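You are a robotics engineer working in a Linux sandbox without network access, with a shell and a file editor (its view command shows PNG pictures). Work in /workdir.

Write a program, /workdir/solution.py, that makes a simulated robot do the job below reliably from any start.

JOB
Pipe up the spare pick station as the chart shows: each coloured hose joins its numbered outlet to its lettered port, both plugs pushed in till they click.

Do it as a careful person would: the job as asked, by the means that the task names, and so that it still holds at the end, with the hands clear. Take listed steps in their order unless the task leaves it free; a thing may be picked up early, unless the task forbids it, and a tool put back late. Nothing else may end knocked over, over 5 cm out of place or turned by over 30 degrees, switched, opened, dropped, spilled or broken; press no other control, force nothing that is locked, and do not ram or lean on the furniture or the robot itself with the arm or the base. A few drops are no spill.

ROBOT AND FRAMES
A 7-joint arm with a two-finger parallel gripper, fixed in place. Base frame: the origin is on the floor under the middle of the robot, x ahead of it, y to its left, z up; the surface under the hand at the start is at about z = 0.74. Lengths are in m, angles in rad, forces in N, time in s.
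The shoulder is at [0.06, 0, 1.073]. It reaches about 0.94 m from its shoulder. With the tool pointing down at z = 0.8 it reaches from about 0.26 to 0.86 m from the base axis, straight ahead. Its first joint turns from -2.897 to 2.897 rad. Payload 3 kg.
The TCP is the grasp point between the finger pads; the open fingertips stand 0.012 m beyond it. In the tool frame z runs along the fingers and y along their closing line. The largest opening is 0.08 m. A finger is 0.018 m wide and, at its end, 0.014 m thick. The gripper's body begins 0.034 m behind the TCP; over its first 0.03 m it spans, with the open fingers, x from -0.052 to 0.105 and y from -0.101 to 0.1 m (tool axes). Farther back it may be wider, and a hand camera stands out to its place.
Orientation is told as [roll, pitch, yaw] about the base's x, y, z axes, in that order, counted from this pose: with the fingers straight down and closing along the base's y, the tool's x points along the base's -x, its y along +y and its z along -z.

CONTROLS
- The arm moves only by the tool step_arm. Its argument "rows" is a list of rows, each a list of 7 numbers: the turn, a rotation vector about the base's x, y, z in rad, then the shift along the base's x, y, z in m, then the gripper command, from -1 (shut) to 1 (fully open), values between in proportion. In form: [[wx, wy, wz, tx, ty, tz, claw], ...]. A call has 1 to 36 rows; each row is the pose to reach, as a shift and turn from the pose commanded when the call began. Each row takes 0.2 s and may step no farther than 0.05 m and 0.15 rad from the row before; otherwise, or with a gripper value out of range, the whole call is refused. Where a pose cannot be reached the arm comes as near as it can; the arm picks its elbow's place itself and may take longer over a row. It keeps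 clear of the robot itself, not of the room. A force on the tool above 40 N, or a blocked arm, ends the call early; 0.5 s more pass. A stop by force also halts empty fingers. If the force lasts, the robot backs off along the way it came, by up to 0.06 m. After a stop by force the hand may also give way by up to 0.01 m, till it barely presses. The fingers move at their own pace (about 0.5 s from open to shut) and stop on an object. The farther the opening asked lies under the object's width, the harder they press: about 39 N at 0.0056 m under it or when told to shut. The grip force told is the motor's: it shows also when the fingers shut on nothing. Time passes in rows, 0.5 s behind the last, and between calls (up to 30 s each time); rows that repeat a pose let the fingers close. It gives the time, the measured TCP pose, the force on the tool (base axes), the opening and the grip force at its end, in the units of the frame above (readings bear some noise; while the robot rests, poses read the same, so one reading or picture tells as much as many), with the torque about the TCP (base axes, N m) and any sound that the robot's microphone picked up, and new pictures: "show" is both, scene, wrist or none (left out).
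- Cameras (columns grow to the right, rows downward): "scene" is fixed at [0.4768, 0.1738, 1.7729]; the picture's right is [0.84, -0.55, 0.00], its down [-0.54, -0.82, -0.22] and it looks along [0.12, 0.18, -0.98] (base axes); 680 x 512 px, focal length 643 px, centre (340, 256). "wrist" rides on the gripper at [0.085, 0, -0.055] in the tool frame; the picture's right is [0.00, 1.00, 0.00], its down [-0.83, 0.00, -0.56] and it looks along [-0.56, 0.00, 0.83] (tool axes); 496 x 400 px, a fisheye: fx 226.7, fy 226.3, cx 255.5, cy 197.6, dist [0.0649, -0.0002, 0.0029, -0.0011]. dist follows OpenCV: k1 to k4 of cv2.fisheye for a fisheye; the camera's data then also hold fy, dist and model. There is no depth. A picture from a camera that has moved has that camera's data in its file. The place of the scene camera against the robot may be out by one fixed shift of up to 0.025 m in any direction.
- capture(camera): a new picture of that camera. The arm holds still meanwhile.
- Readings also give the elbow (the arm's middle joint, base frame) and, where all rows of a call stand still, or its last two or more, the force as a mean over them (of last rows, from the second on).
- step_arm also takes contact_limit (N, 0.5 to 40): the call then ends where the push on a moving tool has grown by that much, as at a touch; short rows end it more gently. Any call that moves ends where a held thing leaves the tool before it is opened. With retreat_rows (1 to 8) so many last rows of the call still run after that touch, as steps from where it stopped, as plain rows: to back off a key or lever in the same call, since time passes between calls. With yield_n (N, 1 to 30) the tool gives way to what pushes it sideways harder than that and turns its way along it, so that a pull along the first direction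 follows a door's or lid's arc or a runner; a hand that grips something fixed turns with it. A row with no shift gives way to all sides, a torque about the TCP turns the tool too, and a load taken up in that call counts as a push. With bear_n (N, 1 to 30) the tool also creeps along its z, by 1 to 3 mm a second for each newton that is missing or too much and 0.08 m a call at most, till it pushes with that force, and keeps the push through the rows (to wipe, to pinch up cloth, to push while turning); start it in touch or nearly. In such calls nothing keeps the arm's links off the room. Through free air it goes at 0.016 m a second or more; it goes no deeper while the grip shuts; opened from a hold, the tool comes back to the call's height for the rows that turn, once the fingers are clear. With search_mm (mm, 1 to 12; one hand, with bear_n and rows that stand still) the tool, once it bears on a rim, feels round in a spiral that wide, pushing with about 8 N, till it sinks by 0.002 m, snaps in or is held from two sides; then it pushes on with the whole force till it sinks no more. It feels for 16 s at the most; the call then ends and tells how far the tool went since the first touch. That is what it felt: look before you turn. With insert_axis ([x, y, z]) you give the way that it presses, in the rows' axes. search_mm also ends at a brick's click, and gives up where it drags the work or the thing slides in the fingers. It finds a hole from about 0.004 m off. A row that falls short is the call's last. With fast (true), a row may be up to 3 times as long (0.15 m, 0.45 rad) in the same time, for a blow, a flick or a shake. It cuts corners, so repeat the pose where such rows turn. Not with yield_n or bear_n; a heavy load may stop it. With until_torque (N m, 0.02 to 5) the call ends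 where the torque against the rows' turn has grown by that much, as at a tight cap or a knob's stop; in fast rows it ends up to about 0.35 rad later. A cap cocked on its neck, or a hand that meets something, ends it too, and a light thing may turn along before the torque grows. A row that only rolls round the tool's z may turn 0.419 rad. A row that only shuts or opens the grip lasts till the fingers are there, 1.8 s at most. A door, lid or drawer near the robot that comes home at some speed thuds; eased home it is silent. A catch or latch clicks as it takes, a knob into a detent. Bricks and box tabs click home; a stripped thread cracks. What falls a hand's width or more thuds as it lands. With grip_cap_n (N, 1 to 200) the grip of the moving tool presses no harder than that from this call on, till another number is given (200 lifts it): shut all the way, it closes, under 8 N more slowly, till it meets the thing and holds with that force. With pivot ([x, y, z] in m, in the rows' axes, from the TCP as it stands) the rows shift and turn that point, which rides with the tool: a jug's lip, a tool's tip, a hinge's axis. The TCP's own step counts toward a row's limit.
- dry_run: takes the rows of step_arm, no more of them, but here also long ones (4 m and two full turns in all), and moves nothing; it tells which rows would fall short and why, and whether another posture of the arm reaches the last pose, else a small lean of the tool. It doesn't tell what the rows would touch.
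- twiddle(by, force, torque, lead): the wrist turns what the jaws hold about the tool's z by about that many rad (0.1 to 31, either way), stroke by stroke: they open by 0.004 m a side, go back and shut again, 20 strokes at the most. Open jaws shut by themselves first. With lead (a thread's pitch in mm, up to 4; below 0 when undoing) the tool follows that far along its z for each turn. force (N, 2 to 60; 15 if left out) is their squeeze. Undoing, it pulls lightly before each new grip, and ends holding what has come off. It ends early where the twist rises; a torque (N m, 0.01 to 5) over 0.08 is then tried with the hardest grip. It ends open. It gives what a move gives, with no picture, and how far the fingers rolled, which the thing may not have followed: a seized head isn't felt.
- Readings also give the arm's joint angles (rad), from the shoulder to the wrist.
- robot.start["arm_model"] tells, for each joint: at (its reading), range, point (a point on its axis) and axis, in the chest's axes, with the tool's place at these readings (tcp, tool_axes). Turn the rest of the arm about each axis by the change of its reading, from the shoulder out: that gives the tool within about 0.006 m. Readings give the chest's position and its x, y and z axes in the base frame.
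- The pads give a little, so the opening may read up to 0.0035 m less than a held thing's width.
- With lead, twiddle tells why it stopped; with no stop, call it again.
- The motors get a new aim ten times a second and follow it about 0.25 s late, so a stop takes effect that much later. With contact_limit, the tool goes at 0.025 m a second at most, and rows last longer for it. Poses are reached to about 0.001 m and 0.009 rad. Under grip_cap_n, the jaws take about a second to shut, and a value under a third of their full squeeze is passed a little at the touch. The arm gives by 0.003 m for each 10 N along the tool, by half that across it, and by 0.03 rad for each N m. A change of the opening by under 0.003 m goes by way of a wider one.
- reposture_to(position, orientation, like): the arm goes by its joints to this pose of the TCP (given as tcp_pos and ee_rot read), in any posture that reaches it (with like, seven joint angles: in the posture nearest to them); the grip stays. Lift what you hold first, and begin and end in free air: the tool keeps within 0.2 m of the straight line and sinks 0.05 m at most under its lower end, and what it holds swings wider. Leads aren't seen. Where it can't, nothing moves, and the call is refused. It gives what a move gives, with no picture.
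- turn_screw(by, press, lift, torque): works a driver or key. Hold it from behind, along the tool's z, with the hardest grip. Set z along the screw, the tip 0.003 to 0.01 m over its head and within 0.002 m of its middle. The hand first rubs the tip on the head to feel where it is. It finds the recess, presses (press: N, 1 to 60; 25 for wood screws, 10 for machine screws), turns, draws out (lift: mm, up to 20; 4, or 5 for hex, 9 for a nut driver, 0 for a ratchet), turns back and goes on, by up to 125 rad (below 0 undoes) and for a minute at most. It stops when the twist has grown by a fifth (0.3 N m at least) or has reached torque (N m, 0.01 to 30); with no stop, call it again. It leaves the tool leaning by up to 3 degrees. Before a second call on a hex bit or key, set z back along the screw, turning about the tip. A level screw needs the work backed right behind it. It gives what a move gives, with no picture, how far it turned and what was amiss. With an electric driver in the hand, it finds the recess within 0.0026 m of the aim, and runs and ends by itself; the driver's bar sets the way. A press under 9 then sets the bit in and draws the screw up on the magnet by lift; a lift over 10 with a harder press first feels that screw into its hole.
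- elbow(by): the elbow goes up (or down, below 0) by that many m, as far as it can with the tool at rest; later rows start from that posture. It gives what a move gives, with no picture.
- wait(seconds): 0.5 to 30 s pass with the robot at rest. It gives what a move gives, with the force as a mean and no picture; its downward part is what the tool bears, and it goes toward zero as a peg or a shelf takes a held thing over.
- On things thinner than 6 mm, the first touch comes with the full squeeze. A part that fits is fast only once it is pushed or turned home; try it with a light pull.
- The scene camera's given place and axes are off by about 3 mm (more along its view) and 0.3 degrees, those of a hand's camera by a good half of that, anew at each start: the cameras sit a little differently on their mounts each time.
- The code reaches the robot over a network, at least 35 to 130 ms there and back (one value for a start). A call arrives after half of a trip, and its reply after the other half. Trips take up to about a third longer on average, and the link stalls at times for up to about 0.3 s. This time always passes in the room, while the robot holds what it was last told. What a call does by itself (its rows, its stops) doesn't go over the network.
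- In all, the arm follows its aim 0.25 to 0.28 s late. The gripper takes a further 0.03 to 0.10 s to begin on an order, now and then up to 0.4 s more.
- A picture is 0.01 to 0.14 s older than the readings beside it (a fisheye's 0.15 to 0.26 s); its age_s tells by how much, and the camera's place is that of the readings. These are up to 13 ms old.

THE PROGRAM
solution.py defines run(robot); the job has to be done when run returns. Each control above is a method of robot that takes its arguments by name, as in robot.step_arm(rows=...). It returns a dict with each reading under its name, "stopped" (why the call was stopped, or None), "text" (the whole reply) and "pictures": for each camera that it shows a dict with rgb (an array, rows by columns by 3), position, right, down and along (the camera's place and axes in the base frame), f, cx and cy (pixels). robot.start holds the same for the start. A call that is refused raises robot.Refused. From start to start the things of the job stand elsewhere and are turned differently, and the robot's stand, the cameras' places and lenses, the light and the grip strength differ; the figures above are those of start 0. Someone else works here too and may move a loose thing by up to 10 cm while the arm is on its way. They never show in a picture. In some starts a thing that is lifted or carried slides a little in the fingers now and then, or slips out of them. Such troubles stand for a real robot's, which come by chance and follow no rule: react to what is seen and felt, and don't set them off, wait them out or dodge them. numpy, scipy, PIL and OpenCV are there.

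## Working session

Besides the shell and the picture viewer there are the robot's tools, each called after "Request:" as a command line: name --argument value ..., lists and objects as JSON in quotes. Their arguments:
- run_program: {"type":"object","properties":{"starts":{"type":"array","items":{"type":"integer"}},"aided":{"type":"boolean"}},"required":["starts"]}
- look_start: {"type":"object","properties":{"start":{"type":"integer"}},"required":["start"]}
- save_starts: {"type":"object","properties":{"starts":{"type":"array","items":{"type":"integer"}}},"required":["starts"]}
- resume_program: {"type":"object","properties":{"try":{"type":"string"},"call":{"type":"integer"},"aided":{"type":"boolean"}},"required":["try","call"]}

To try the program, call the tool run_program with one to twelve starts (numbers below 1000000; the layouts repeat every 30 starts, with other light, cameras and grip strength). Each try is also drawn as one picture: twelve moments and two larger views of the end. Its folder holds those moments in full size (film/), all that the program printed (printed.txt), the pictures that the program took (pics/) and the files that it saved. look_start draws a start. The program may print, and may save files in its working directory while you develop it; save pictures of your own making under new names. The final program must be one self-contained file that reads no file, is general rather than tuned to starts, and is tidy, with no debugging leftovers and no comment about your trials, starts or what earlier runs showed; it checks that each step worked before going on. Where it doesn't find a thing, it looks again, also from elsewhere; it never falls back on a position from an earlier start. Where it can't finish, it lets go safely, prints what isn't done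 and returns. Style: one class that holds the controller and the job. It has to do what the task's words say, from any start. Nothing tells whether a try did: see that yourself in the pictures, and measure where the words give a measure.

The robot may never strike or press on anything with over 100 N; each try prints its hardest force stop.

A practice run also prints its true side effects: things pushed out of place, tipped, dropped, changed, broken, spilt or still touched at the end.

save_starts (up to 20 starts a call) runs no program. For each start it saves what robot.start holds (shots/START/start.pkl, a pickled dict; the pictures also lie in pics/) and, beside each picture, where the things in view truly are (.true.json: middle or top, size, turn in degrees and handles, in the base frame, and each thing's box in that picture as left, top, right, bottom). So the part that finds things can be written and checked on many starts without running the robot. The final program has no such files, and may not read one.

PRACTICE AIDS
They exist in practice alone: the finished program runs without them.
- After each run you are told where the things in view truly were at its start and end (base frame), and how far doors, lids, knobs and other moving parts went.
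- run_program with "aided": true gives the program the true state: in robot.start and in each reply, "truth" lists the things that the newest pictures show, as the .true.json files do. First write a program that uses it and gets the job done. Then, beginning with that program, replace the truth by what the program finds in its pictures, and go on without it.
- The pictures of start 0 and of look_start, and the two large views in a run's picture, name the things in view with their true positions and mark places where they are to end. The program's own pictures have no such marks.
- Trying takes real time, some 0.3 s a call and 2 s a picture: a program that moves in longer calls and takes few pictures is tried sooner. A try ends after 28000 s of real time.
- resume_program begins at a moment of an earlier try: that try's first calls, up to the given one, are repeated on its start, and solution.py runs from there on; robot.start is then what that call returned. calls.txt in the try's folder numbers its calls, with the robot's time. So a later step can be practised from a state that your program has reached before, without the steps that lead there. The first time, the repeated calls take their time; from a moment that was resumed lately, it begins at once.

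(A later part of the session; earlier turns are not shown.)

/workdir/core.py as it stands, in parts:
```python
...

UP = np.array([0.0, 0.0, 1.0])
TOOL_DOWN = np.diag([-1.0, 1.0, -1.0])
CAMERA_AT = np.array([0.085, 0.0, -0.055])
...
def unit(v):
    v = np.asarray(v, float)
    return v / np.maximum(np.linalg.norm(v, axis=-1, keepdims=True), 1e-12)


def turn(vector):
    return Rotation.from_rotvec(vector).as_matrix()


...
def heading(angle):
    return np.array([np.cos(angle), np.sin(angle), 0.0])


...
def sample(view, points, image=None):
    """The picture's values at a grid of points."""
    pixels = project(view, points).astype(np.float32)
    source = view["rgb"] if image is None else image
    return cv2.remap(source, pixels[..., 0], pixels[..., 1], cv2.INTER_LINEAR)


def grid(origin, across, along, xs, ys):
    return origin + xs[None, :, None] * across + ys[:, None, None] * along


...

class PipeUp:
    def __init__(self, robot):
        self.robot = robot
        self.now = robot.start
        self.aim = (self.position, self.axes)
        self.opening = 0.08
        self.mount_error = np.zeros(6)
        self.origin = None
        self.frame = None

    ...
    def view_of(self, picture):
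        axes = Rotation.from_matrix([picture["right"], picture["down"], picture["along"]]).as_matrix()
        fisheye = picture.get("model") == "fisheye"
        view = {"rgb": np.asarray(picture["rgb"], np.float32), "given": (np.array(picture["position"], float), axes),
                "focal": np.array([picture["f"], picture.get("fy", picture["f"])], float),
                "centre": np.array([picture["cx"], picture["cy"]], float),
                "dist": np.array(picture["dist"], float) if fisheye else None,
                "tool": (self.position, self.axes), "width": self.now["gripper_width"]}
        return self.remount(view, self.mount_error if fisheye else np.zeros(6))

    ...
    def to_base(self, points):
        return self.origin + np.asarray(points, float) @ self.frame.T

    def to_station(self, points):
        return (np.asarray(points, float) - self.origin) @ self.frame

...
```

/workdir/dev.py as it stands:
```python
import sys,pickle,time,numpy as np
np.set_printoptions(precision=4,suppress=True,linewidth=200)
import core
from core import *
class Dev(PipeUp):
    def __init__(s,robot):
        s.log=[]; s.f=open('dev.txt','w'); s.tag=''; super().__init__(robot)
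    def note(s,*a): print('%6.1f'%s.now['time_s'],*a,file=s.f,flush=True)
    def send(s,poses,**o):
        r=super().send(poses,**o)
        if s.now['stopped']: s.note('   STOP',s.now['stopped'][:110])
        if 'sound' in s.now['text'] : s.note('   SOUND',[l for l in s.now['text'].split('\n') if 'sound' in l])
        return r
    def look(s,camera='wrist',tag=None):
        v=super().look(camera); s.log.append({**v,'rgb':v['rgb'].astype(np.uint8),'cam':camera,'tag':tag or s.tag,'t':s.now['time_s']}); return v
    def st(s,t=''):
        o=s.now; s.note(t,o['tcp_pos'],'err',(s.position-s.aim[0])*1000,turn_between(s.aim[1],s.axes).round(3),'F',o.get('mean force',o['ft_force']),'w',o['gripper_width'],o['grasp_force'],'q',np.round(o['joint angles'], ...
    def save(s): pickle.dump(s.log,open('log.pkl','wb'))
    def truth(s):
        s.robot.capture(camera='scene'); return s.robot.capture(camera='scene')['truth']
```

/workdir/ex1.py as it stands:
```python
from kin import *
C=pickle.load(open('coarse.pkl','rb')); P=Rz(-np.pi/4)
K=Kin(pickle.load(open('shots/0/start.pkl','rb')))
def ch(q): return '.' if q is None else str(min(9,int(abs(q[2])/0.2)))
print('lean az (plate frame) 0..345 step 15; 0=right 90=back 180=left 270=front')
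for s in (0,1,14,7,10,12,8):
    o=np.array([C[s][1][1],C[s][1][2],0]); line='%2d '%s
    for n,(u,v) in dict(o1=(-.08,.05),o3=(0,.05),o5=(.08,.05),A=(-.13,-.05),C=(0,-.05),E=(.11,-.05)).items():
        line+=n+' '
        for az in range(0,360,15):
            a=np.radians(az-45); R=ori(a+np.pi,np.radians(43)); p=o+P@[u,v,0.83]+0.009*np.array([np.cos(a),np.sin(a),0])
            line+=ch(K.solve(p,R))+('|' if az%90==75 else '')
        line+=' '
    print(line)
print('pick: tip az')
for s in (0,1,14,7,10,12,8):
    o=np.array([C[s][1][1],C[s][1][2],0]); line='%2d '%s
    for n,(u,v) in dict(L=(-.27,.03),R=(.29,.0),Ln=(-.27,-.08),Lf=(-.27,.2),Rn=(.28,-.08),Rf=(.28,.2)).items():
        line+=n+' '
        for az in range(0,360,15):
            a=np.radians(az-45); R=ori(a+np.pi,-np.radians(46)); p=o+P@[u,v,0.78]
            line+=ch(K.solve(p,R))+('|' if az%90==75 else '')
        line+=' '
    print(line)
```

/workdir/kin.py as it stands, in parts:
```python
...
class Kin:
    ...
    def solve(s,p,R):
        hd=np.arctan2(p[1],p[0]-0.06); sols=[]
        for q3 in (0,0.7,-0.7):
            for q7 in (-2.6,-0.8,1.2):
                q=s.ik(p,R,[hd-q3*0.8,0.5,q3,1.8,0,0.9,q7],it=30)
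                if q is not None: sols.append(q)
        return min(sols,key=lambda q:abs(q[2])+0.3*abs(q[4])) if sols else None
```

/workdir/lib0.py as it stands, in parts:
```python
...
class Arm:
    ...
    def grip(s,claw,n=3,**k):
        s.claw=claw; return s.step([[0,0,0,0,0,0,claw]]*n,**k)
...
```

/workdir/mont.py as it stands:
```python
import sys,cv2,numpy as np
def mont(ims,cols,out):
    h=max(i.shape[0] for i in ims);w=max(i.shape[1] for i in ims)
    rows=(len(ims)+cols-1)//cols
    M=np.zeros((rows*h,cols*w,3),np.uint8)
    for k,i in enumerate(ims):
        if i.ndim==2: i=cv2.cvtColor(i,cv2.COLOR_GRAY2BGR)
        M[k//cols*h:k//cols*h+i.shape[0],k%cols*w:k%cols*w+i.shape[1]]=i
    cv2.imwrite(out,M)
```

View /workdir/v/a.png

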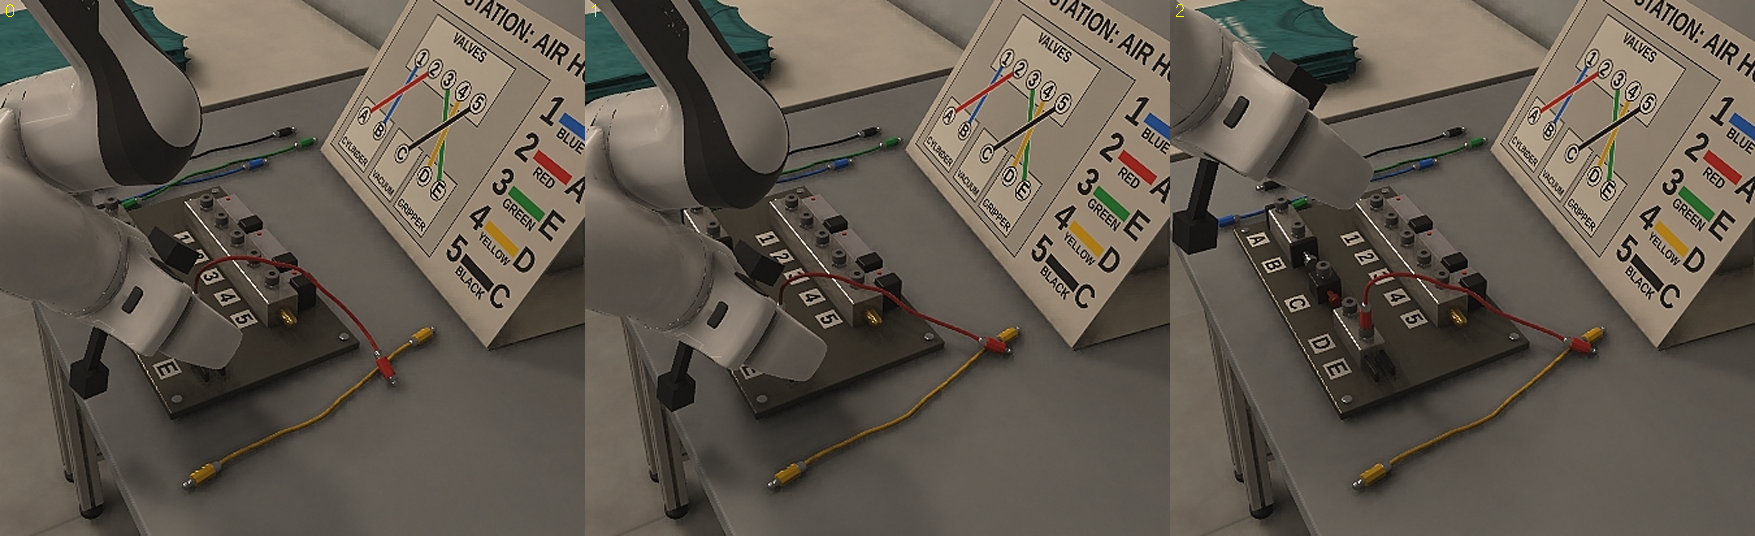

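View /workdir/v/b.png

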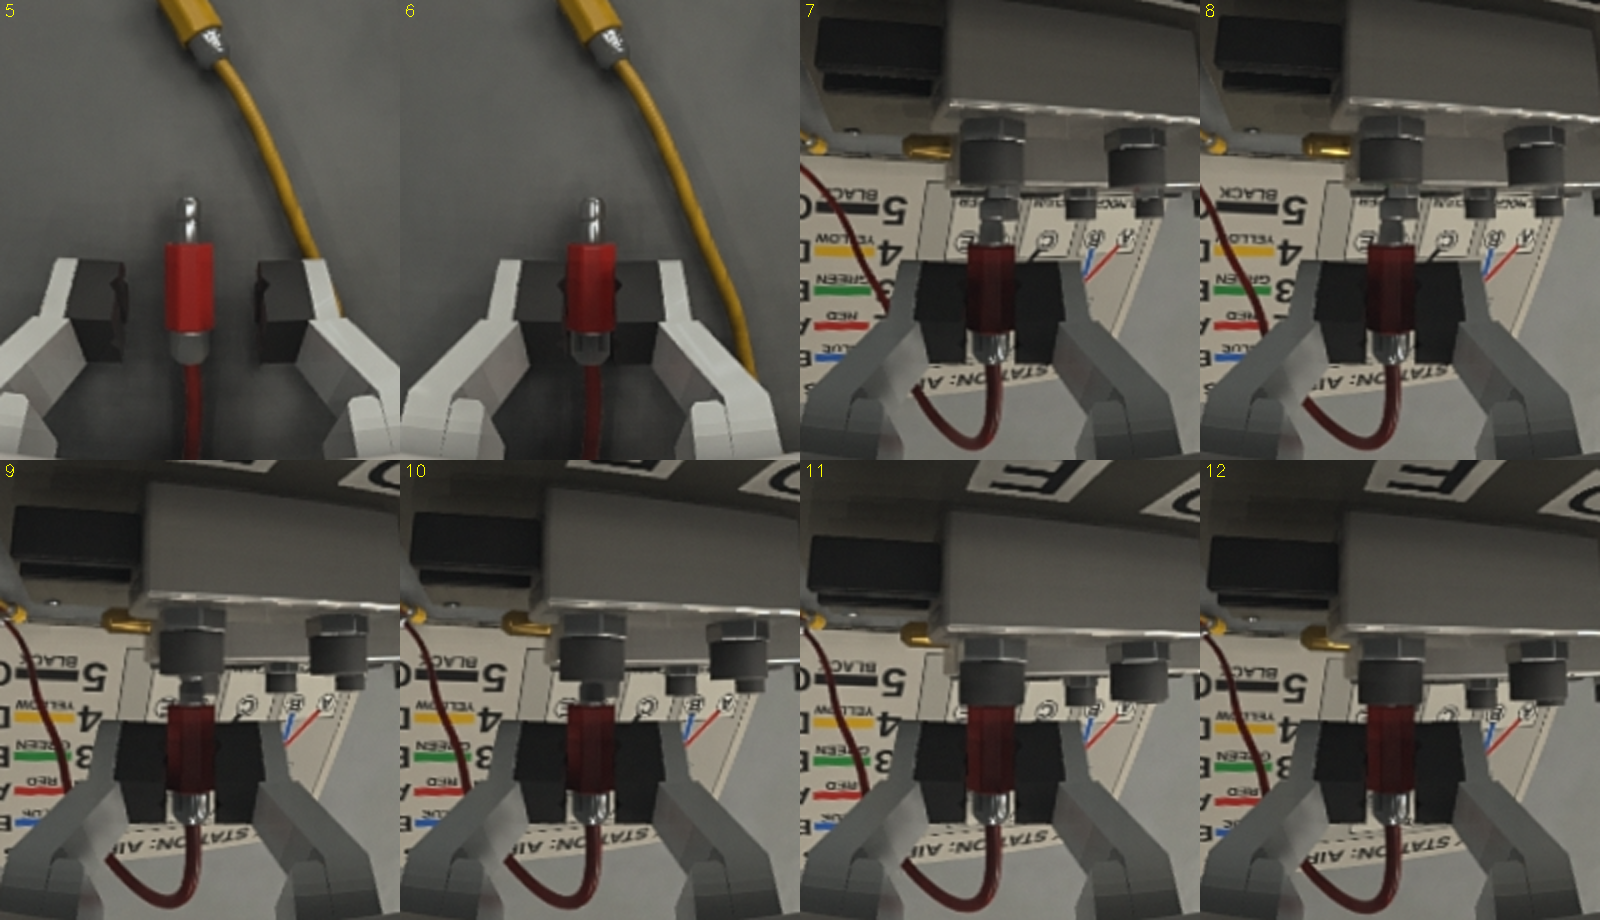

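```bash
cd /workdir; r=$(ls -d runs/* | tail -1); grep -i -c -E "click|sound|heard" $r/dev.txt $r/printed.txt $r/calls.txt
```

```text
runs/007_start21/dev.txt:0
runs/007_start21/printed.txt:0
runs/007_start21/calls.txt:0
```

```bash
cd /workdir
cat > col.py <<'E'
from core import *
import pickle,json
from mont import mont
np.set_printoptions(precision=2,suppress=True,linewidth=200)
class R: pass
S={}
ims=[]
for s in range(30):
    r=R(); r.start=pickle.load(open(f'shots/{s}/start.pkl','rb')); a=PipeUp(r)
    v=a.view_of(r.start['pictures']['wrist']); rgb=v['rgb']
    m=rgb.min(2)>25; L=np.log(rgb[m]+4); wb=np.median(L-L.mean(1,keepdims=True),0)
    for t in json.load(open(f'shots/{s}/pics/000_wrist.true.json'))['things']:
        if 'plug' in t['name'] and 'box' in t:
            c=np.array(t['centre']); st=np.arange(-0.03,0.03,0.001); p=sample(v,grid(c,heading(0),heading(np.pi/2),st,st))
            l=np.log(p+4)-wb; ch=l-l.mean(2,keepdims=True); col=t['name'].split()[0]; ctr=(slice(24,36),slice(24,36))
            k=np.linalg.norm(ch[ctr],axis=2) if col!='black' else -l[ctr].mean(2)
            i=np.unravel_index(k.argmax(),k.shape); S.setdefault(col,[]).append([*ch[ctr][i],l[ctr][i].mean()-np.median(l.mean(2)),np.median(p)])
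for c,x in S.items(): print(c,len(x)); print(np.percentile(x,[5,25,50,75,95],axis=0))
E
python3 col.py
```

```text
blue 57
[[ -0.71  -0.04   0.07  -0.43   0.  ]
 [ -0.65  -0.02   0.55  -0.32  78.92]
 [ -0.62  -0.01   0.63  -0.25  92.61]
 [ -0.52  -0.     0.65  -0.07 106.42]
 [ -0.05   0.02   0.69   0.   124.07]]
red 44
[[  0.62  -0.4   -0.47  -0.62  80.9 ]
 [  0.67  -0.36  -0.43  -0.5   91.98]
 [  0.74  -0.34  -0.39  -0.43 100.63]
 [  0.8   -0.32  -0.36  -0.36 115.51]
 [  0.85  -0.3   -0.32  -0.3  132.23]]
green 50
[[ -0.45  -0.02  -0.13  -0.56   0.  ]
 [ -0.41  -0.01  -0.12  -0.44   0.  ]
 [ -0.38   0.5   -0.11  -0.32  80.02]
 [ -0.08   0.53   0.07   0.   102.  ]
 [ -0.05   0.56   0.11   0.   116.05]]
yellow 53
[[  0.4    0.2   -1.02  -0.26  81.26]
 [  0.45   0.25  -0.95  -0.13  90.72]
 [  0.51   0.3   -0.82  -0.05 102.73]
 [  0.6    0.35  -0.69   0.   115.61]
 [  0.64   0.4   -0.59   0.07 140.7 ]]
black 51
[[ -0.08  -0.03  -0.02  -1.54   0.  ]
 [ -0.04  -0.02   0.01  -1.27  82.1 ]
 [ -0.02  -0.01   0.03  -1.15  92.36]
 [ -0.    -0.     0.04  -1.02 103.34]
 [  0.02   0.01   0.09   0.   118.49]]
```

```bash
cd /workdir; python3 - <<'E'
s=open('core.py').read()
s=s.replace('''UP = np.array([0.0, 0.0, 1.0])
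''','''TABLE_Z = 0.740

# A plug along its axis, measured from the middle of its coloured body: (from, to, radius).
NOSE, BODY, COLLAR = (0.010, 0.022, 0.003), (-0.010, 0.010, 0.0062), (-0.017, -0.010, 0.0045)
LYING_Z = TABLE_Z + 0.006
TINTS = {"blue": (-0.63, -0.01, 0.64), "red": (0.75, -0.35, -0.40),
         "green": (-0.40, 0.52, -0.12), "yellow": (0.52, 0.31, -0.83)}

UP = np.array([0.0, 0.0, 1.0])
''')
s=s.replace('''class PipeUp:
''','''def paint(patch, colour, cell):
    """How much of each pixel (0 to 1) is of a hose's colour; cell is a pixel's size in m."""
    if colour == "black":
        bright = patch.max(2) + 2
        size = 2 * int(0.011 / cell) + 1
        ground = cv2.morphologyEx(cv2.blur(bright, (size // 5, size // 5)), cv2.MORPH_CLOSE, np.ones((size, size)))
        return np.clip((0.92 - bright / ground) / 0.6, 0, 1)
    shade = np.log(patch + 4)
    chroma = shade - shade.mean(2, keepdims=True)
    tint = np.array(TINTS[colour], np.float32)
    strength = chroma @ tint / np.linalg.norm(tint)
    likeness = strength / (np.linalg.norm(chroma, axis=2) + 1e-3)
    return np.clip(strength / np.linalg.norm(tint), 0, 1) * np.clip((likeness - 0.8) / 0.12, 0, 1)


class PipeUp:
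''')
s=s.replace('''        view = {"rgb": np.asarray(picture["rgb"], np.float32), "given"''','''        rgb = np.asarray(picture["rgb"], np.float32)
        shade = np.log(rgb[rgb.min(2) >= np.median(rgb.min(2))] + 4)
        cast = np.exp(np.median(shade - shade.mean(1, keepdims=True), axis=0))
        view = {"rgb": rgb / cast, "given"''')
s+='''
    # ------------------------------------------------------------------- plugs

    def spot_plugs(self, view, colour, height=LYING_Z):
        """Plugs of a colour that seem to lie at this height: (score, middle, axis toward the nose), best first."""
        cell = 0.001
        us, vs = np.arange(-0.46, 0.52, cell), np.arange(-0.22, 0.40, cell)
        points = grid(self.to_base([0, 0, height]), self.frame[:, 0], self.frame[:, 1], us, vs)
        cover = paint(sample(view, points), colour, cell).astype(np.float32)
        blobs = cv2.GaussianBlur(cover, (0, 0), 4) - cv2.GaussianBlur(cover, (0, 0), 12)
        rows, columns = np.nonzero((blobs > 0.18) & (blobs == cv2.dilate(blobs, np.ones((13, 13)))))
        angles = np.radians(np.arange(0, 360, 6.0))
        along, across = np.meshgrid(np.arange(-32, 26.0), np.arange(-13, 14.0), indexing="ij")
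        cos, sin = np.cos(angles)[:, None, None], np.sin(angles)[:, None, None]
        dx, dy = (np.float32(d.reshape(len(angles), -1)) for d in (along * cos - across * sin, along * sin + across * cos))
        side = abs(across)
        body, flanks = (abs(along) <= 8) & (side <= 4), (abs(along) <= 10) & (side >= 9)
        nose, shoulders = (along >= 14) & (side <= 6), (along <= -13) & (side >= 7)
        found = []
        for row, column in zip(rows, columns):
            seen = cv2.remap(cover, dx + np.float32(column), dy + np.float32(row), cv2.INTER_LINEAR)
            seen = seen.reshape(-1, *along.shape)
            hose = seen[:, :12, 9:18].max(2).mean(1)
            score = (0.7 * seen[:, body].mean(1) + 0.5 * np.minimum(hose, 0.6) - seen[:, flanks].mean(1)
                     - 0.7 * seen[:, nose].mean(1) - 0.5 * seen[:, shoulders].mean(1))
            k = score.argmax()
            found.append((float(score[k]), points[row, column], self.frame @ heading(angles[k])))
        return sorted((plug for plug in found if plug[0] > 0.4), key=lambda plug: -plug[0])

    @staticmethod
    def draw_plug(eye, plane, middle, axis):
        """The coloured part of a plug as seen from eye on a square patch; plane is (centre, axes, cell, half)."""
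        centre, axes, cell, half = plane
        fine = 3
        canvas = np.zeros((fine * (2 * half + 1),) * 2, np.uint8)
        side = unit(np.cross(axis, axes[2]))
        angles = np.linspace(0, 2 * np.pi, 16, endpoint=False)[:, None]
        ring = np.cos(angles) * side + np.sin(angles) * np.cross(axis, side)
        level = (eye - middle) @ axis
        for part in sorted((NOSE, BODY, COLLAR), key=lambda part: -max(part[0] - level, level - part[1])):
            rays = (np.vstack([middle + end * axis + part[2] * ring for end in part[:2]]) - eye) @ axes.T
            spots = rays[:, :2] / rays[:, 2:] * np.linalg.norm(centre - eye) / cell
            corners = np.rint(((spots + half) * fine + (fine - 1) / 2) * 16).astype(np.int32)
            cv2.fillConvexPoly(canvas, cv2.convexHull(corners), 255 * (part is BODY), cv2.LINE_8, 4)
        return cv2.resize(np.float32(canvas) / 255, (2 * half + 1,) * 2, interpolation=cv2.INTER_AREA)

    def fit_plug(self, views, colour, middle, axis, keep_height=False):
        """Fits a plug's pose to its outline in the views: middle, axis and the worst view's likeness (0 to 1)."""
        cell, half = 0.0005, 48
        steps = np.arange(-half, half + 1) * cell
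        patches = []
        for view in views:
            ray = unit(middle - view["position"])
            right = unit(np.cross(view["axes"][1], ray))
            axes = np.array([right, np.cross(ray, right), ray])
            cover = np.float32(paint(sample(view, grid(middle, axes[0], axes[1], steps, steps)), colour, cell))
            patches.append((view["position"], (middle, axes, cell, half), cover))
        side = unit(np.cross(UP, axis))
        top = np.cross(axis, side)

        def pose(x):
            x = x * ([1, 1, 0, 1, 0] if keep_height else 1)
            return middle + x[:3] * 0.001, unit(axis + 0.05 * (x[3] * side + x[4] * top))

        def compare(x, soften, masks):
            pairs = []
            for (eye, plane, cover), mask in zip(patches, masks):
                drawn = cv2.GaussianBlur(self.draw_plug(eye, plane, *pose(x)), (0, 0), np.hypot(soften, 1.2))
                pairs.append((drawn[mask], cv2.GaussianBlur(cover, (0, 0), soften)[mask]))
            return pairs

        def misfit(x, soften, masks):
            errors = [drawn * (drawn @ seen) / (drawn @ drawn + 1e-6) - seen for drawn, seen in compare(x, soften, masks)]
            return np.concatenate([*errors, 0.1 * x[2:]])

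        x = np.zeros(5)
        for soften, rim in ((4.0, 27), (1.0, 13)):
            masks = [cv2.dilate(self.draw_plug(eye, plane, *pose(x)), np.ones((rim, rim))) > 0.5 for eye, plane, _ in patches]
            for _ in range(6):
                slopes = np.array([(misfit(x + d, soften, masks) - misfit(x - d, soften, masks)) / 0.8
                                   for d in 0.4 * np.eye(5)])
                change = -np.linalg.solve(slopes @ slopes.T + 0.01 * np.eye(5), slopes @ misfit(x, soften, masks))
                x = x + np.clip(change, -3, 3)
                if abs(change).max() < 0.08:
                    break
        likeness = min(np.corrcoef(drawn, seen)[0, 1] if min(drawn.std(), seen.std()) > 0.05 else 0.0
                       for drawn, seen in compare(x, 1.0, masks))
        return *pose(x), float(likeness)
'''
open('core.py','w').write(s)
E
cat > t_plug.py <<'E'
from core import *
import pickle,json,time,glob
np.set_printoptions(precision=1,suppress=True,linewidth=200)
class R: pass
M,pose,E=pickle.load(open('ba.pkl','rb'))
for r_,s in enumerate((0,12,16)):
    r=R(); r.start=pickle.load(open(f'shots/{s}/start.pkl','rb')); a=PipeUp(r); a.mount_error=E[r_]; a.origin=np.array([*pose[r_][:2],0]); a.frame=turn([0,0,pose[r_][2]])
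    V=[a.view_of(p) for p in pickle.load(open(f'runs/006_start{s}/log.pkl','rb'))]
    T={}
    for c in ['scene','wrist']:
        for t in json.load(open(f'shots/{s}/pics/000_{c}.true.json'))['things']:
            if 'plug' in t['name']: T[tuple(t['centre'])]=t
    for col in ('blue','black','green','red','yellow'):
        vi=(1,0) if col in ('blue','black','green') else (9,0)
        t0=time.time(); F=a.spot_plugs(V[vi[0]],col); t1=time.time()
        for sc,m,ax in F[:4]:
            m2,ax2,lk=a.fit_plug([V[k] for k in vi],col,m,ax)
            m3,ax3,lk3=a.fit_plug([V[vi[0]]],col,m,ax,True)
            t=min(T.values(),key=lambda t:np.linalg.norm(t['centre']-m2))
            e=m2+0.0025*ax2-t['centre']; 
            print(s,col,'%.2f'%sc,(a.to_station(m)[:2]*1000).round(),t['name'][:5],'err',e*1000,'yaw %.1f pitch %.1f'%((np.degrees(np.arctan2(ax2[1],ax2[0]))-t['yaw'])%180-90,np.degrees(ax2[2])),'lk %.2f'%lk,'| single',(m3+0.0025*ax3-t['centre'])*1000,'%.2f'%lk3,'dir %.0f'%((ax2@a.frame)[1]),'%.1fs'%(time.time()-t0))
E
python3 t_plug.py
```

```text
0 blue 0.80 [-244.  127.] blue  err [-0.1  0.1  0.2] yaw 2.2 pitch -1.0 lk 0.92 | single [-0.2  0.   0. ] 0.94 dir 1 0.2s
0 blue 0.78 [-202. -151.] blue  err [-0.8 -0.7 -0.8] yaw 0.0 pitch 0.9 lk 0.95 | single [-0.9 -0.5  0. ] 0.97 dir -1 0.3s
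0 blue 0.50 [-245.  -12.] black err [71.6 24.2  0.3] yaw 24.1 pitch 3.9 lk 0.52 | single [73.3 26.7  0. ] 0.51 dir -1 0.5s
0 blue 0.45 [-246.    5.] black err [86.5 39.4  3.2] yaw 13.0 pitch 29.8 lk 0.50 | single [85.4 39.5  0. ] 0.47 dir 1 0.6s
0 black 0.89 [-157.  175.] black err [-1.1 -0.7 -0. ] yaw -2.0 pitch -1.0 lk -0.17 | single [-1.  -0.7  0. ] 0.94 dir 1 0.2s
0 black 0.82 [-278.  -82.] black err [-0.8 -0.5 -2.6] yaw -0.7 pitch -6.2 lk 0.86 | single [-1.1 -0.8  0. ] 0.95 dir -1 0.3s
0 black 0.64 [519. 100.] red h err [ 110.9 -192.7    3.2] yaw -62.4 pitch 22.8 lk 0.00 | single [ 118.1 -201.     0. ] 0.27 dir 1 0.5s
0 black 0.63 [-382. -146.] green err [-83.1 -20.4 -14.4] yaw 21.7 pitch 17.6 lk 0.58 | single [-77.3 -21.5   0. ] 0.55 dir -1 0.6s
0 green 0.93 [-342.  -73.] green err [-1.1 -0.9 -0.8] yaw -0.0 pitch -0.8 lk 0.92 | single [-1.1 -1.3  0. ] 0.95 dir -1 0.2s
0 green 0.71 [-342.  210.] green err [-0.3  0.5 -0. ] yaw 2.6 pitch -2.6 lk 0.90 | single [-0.3  0.4  0. ] 0.91 dir 1 0.3s
0 green 0.44 [-350.   32.] green err [67.  81.4 -3.4] yaw -12.6 pitch 12.6 lk 0.49 | single [67.2 79.7  0. ] 0.48 dir -1 0.4s
0 red 0.97 [ 334. -120.] red h err [-1.6 -0.3 -0.1] yaw 1.7 pitch -2.1 lk 0.96 | single [-1.7 -0.3  0. ] 0.97 dir -1 0.2s
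0 red 0.85 [294. 160.] red h err [-2.8 -1.2  2.9] yaw -0.9 pitch -4.2 lk 0.00 | single [-0.3  0.4  0. ] 0.94 dir 1 0.3s
0 red 0.51 [327.  -1.] red h err [80.2 93.  -0.2] yaw 11.1 pitch 18.3 lk 0.44 | single [78.2 90.2  0. ] 0.46 dir 1 0.4s
0 red 0.49 [328. -84.] red h err [16.5 28.1  0.5] yaw -23.1 pitch 12.6 lk 0.45 | single [18. 29.  0.] 0.46 dir -1 0.5s
0 yellow 0.96 [216. -86.] yello err [-0.7 -0.5 -0.2] yaw -0.0 pitch -0.2 lk 0.95 | single [-0.7 -0.5  0. ] 0.96 dir -1 0.2s
0 yellow 0.63 [145. 190.] yello err [ 1.   0.3 -0.1] yaw 1.7 pitch 0.9 lk 0.88 | single [1.  0.1 0. ] 0.88 dir 1 0.3s
0 yellow 0.62 [462.  10.] red h err [174.1   2.8   6.6] yaw -10.5 pitch 9.0 lk 0.77 | single [178.1  -0.3   0. ] 0.71 dir 1 0.4s
0 yellow 0.62 [459.  -6.] red h err [165.4  -4.2   6.5] yaw -18.1 pitch 4.4 lk 0.71 | single [170.4  -6.4   0. ] 0.69 dir -1 0.5s
12 blue 0.83 [-226. -121.] blue  err [-0.2 -0.5 -1.6] yaw -0.5 pitch -1.7 lk 0.93 | single [-0.4 -0.4  0. ] 0.97 dir -1 0.2s
12 blue 0.74 [-228.  163.] blue  err [ 0.5  0.7 -0.6] yaw -0.1 pitch -0.9 lk 0.93 | single [0.1 0.4 0. ] 0.93 dir 1 0.3s
12 blue 0.44 [-240.   29.] green err [84.9  6.1 -3.5] yaw -18.6 pitch 4.8 lk 0.44 | single [84.2  5.9  0. ] 0.47 dir -1 0.4s
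12 blue 0.43 [-226.  -84.] blue  err [27.  24.8  0.4] yaw 15.2 pitch 20.8 lk 0.41 | single [26.6 26.3  0. ] 0.44 dir -1 0.5s
12 black 0.77 [-258. -103.] black err [-0.3  0.1 -4.7] yaw -1.3 pitch -11.4 lk 0.83 | single [-0.8 -0.1  0. ] 0.91 dir -1 0.2s
12 black 0.70 [-278.  179.] black err [ 1.7  1.  -1.6] yaw -2.0 pitch -2.6 lk 0.90 | single [1.1 0.4 0. ] 0.88 dir 1 0.3s
12 black 0.64 [519. 104.] red h err [  41.2 -234.1   -1.6] yaw -38.2 pitch 21.6 lk 0.00 | single [  33.7 -234.     0. ] 0.27 dir 1 0.5s
12 black 0.60 [-383. -153.] black err [-124.5   58.9  -15.3] yaw 17.0 pitch 18.8 lk 0.56 | single [-118.8   57.1    0. ] 0.57 dir -1 0.6s
12 green 0.95 [-297.  -35.] green err [-0.4  0.4 -1.6] yaw -2.8 pitch -8.4 lk 0.92 | single [-0.6 -0.2  0. ] 0.95 dir -1 0.2s
12 green 0.68 [-326.  248.] green err [ 0.1  1.6 -0.1] yaw 0.5 pitch -2.2 lk 0.90 | single [0.1 1.7 0. ] 0.91 dir 1 0.3s
12 green 0.41 [-301.    7.] green err [27.5 35.1 -3.7] yaw 7.1 pitch -10.0 lk 0.42 | single [27.9 32.4  0. ] 0.45 dir -1 0.4s
12 red 0.97 [253. -25.] red h err [-0.6 -0.6 -0.1] yaw 1.6 pitch -4.1 lk 0.94 | single [-0.7 -0.6  0. ] 0.96 dir -1 0.2s
12 red 0.75 [329. 249.] red h err [ 0.6  0.3 -0.1] yaw 0.8 pitch -1.5 lk 0.86 | single [0.9 0.6 0. ] 0.91 dir 1 0.3s
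12 red 0.51 [ 12. -48.] yello err [-100.8  143.4   14.6] yaw -89.1 pitch -8.0 lk 0.86 | single [-107.7  152.4    0. ] 0.91 dir 0 0.4s
12 red 0.48 [290.  70.] red h err [93.3 40.  -3.2] yaw 8.3 pitch -3.2 lk 0.48 | single [92.6 39.4  0. ] 0.45 dir -1 0.5s
12 yellow 0.96 [199. -78.] yello err [-1.  -0.6 -0.1] yaw 0.7 pitch 2.6 lk 0.95 | single [-0.8 -0.4  0. ] 0.96 dir -1 0.2s
12 yellow 0.70 [193. 206.] yello err [0.5 0.2 0.7] yaw 0.5 pitch -1.9 lk 0.91 | single [1.  0.9 0. ] 0.91 dir 1 0.3s
12 yellow 0.62 [460.  -7.] red h err [ 158.7 -129.9    6. ] yaw 6.9 pitch 3.6 lk 0.73 | single [ 163.2 -132.2    0. ] 0.71 dir -1 0.4s
12 yellow 0.61 [463.   9.] red h err [ 166.8 -124.     5.5] yaw 9.4 pitch 4.0 lk 0.70 | single [ 171.1 -126.     0. ] 0.71 dir 1 0.5s
16 blue 0.87 [-198.  -82.] blue  err [-1.  -0.7 -0.9] yaw -0.6 pitch -0.5 lk 0.96 | single [-1.2 -0.5  0. ] 0.97 dir -1 0.2s
16 blue 0.75 [-226.  200.] blue  err [-0.   0.1  0.3] yaw 0.4 pitch -0.8 lk 0.93 | single [0.1 0.1 0. ] 0.94 dir 1 0.2s
16 blue 0.45 [-219.   73.] black err [86.  42.  -3.5] yaw -0.4 pitch 18.7 lk 0.44 | single [83.5 40.5  0. ] 0.47 dir 1 0.3s
16 blue 0.44 [-196.  -52.] blue  err [21.4 19.4 -0. ] yaw 1.6 pitch 11.2 lk 0.51 | single [22.9 20.8  0. ] 0.52 dir -1 0.5s
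16 black 0.89 [-163.  252.] black err [-1.7 -0.9  1.2] yaw -0.5 pitch -3.4 lk 0.00 | single [ 0.  -0.1  0. ] 0.94 dir 1 0.2s
16 black 0.75 [-248.  -12.] black err [-1.1 -2.  -2.7] yaw -1.1 pitch 5.8 lk 0.88 | single [-1.5 -2.1  0. ] 0.94 dir -1 0.3s
16 black 0.70 [-16.  15.] blue  err [196.6 -53.3   4.7] yaw 1.0 pitch -4.8 lk 0.69 | single [201.4 -54.6   0. ] 0.70 dir -1 0.4s
16 black 0.67 [-57.  15.] blue  err [167.8 -25.8   4.7] yaw 3.7 pitch -5.7 lk 0.73 | single [171.1 -27.6   0. ] 0.82 dir -1 0.6s
16 green 0.93 [-322.  -15.] green err [-0.8 -1.  -1.1] yaw -2.6 pitch -6.6 lk 0.92 | single [-0.9 -1.5  0. ] 0.96 dir -1 0.2s
16 green 0.69 [-319.  270.] green err [0.4 0.  0.5] yaw -0.5 pitch -2.4 lk 0.90 | single [0.9 0.6 0. ] 0.91 dir 1 0.2s
16 green 0.44 [-321.   17.] green err [24.9 21.4 -2.8] yaw 21.5 pitch 0.2 lk 0.41 | single [24.8 20.6  0. ] 0.49 dir -1 0.4s
16 red 0.98 [ 351. -126.] red h err [-1.1 -1.6 -0.4] yaw 1.6 pitch -1.4 lk 0.96 | single [-1.3 -1.5  0. ] 0.97 dir -1 0.2s
16 red 0.89 [269. 145.] red h err [ 1.5  0.7 -0.7] yaw -2.3 pitch 1.4 lk 0.57 | single [ 0.5 -0.1  0. ] 0.95 dir 1 0.3s
16 red 0.51 [279. 107.] red h err [-19.7 -37.8  -0.3] yaw 19.9 pitch 21.1 lk 0.00 | single [-18.8 -35.5   0. ] 0.50 dir 1 0.4s
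16 red 0.48 [304.  54.] red h err [-36.1 -85.1  -2.3] yaw 18.0 pitch 13.4 lk 0.45 | single [-38.2 -86.8   0. ] 0.45 dir 1 0.5s
16 yellow 0.95 [ 211. -102.] yello err [-1.2 -1.2 -0. ] yaw 0.1 pitch 1.5 lk 0.95 | single [-1.2 -1.1  0. ] 0.97 dir -1 0.2s
16 yellow 0.74 [180. 180.] yello err [-1.1 -0.5  1.6] yaw 1.2 pitch -0.8 lk 0.91 | single [-0.2  0.7  0. ] 0.91 dir 1 0.3s
16 yellow 0.65 [500. -19.] red h err [181.3 -29.3  -0.8] yaw 30.9 pitch 38.6 lk 0.60 | single [178.7 -26.    0. ] 0.53 dir -0 0.4s
16 yellow 0.62 [464.  10.] red h err [167.4  17.1   5.5] yaw -20.8 pitch 9.1 lk 0.78 | single [170.9  14.4   0. ] 0.73 dir 1 0.5s
```

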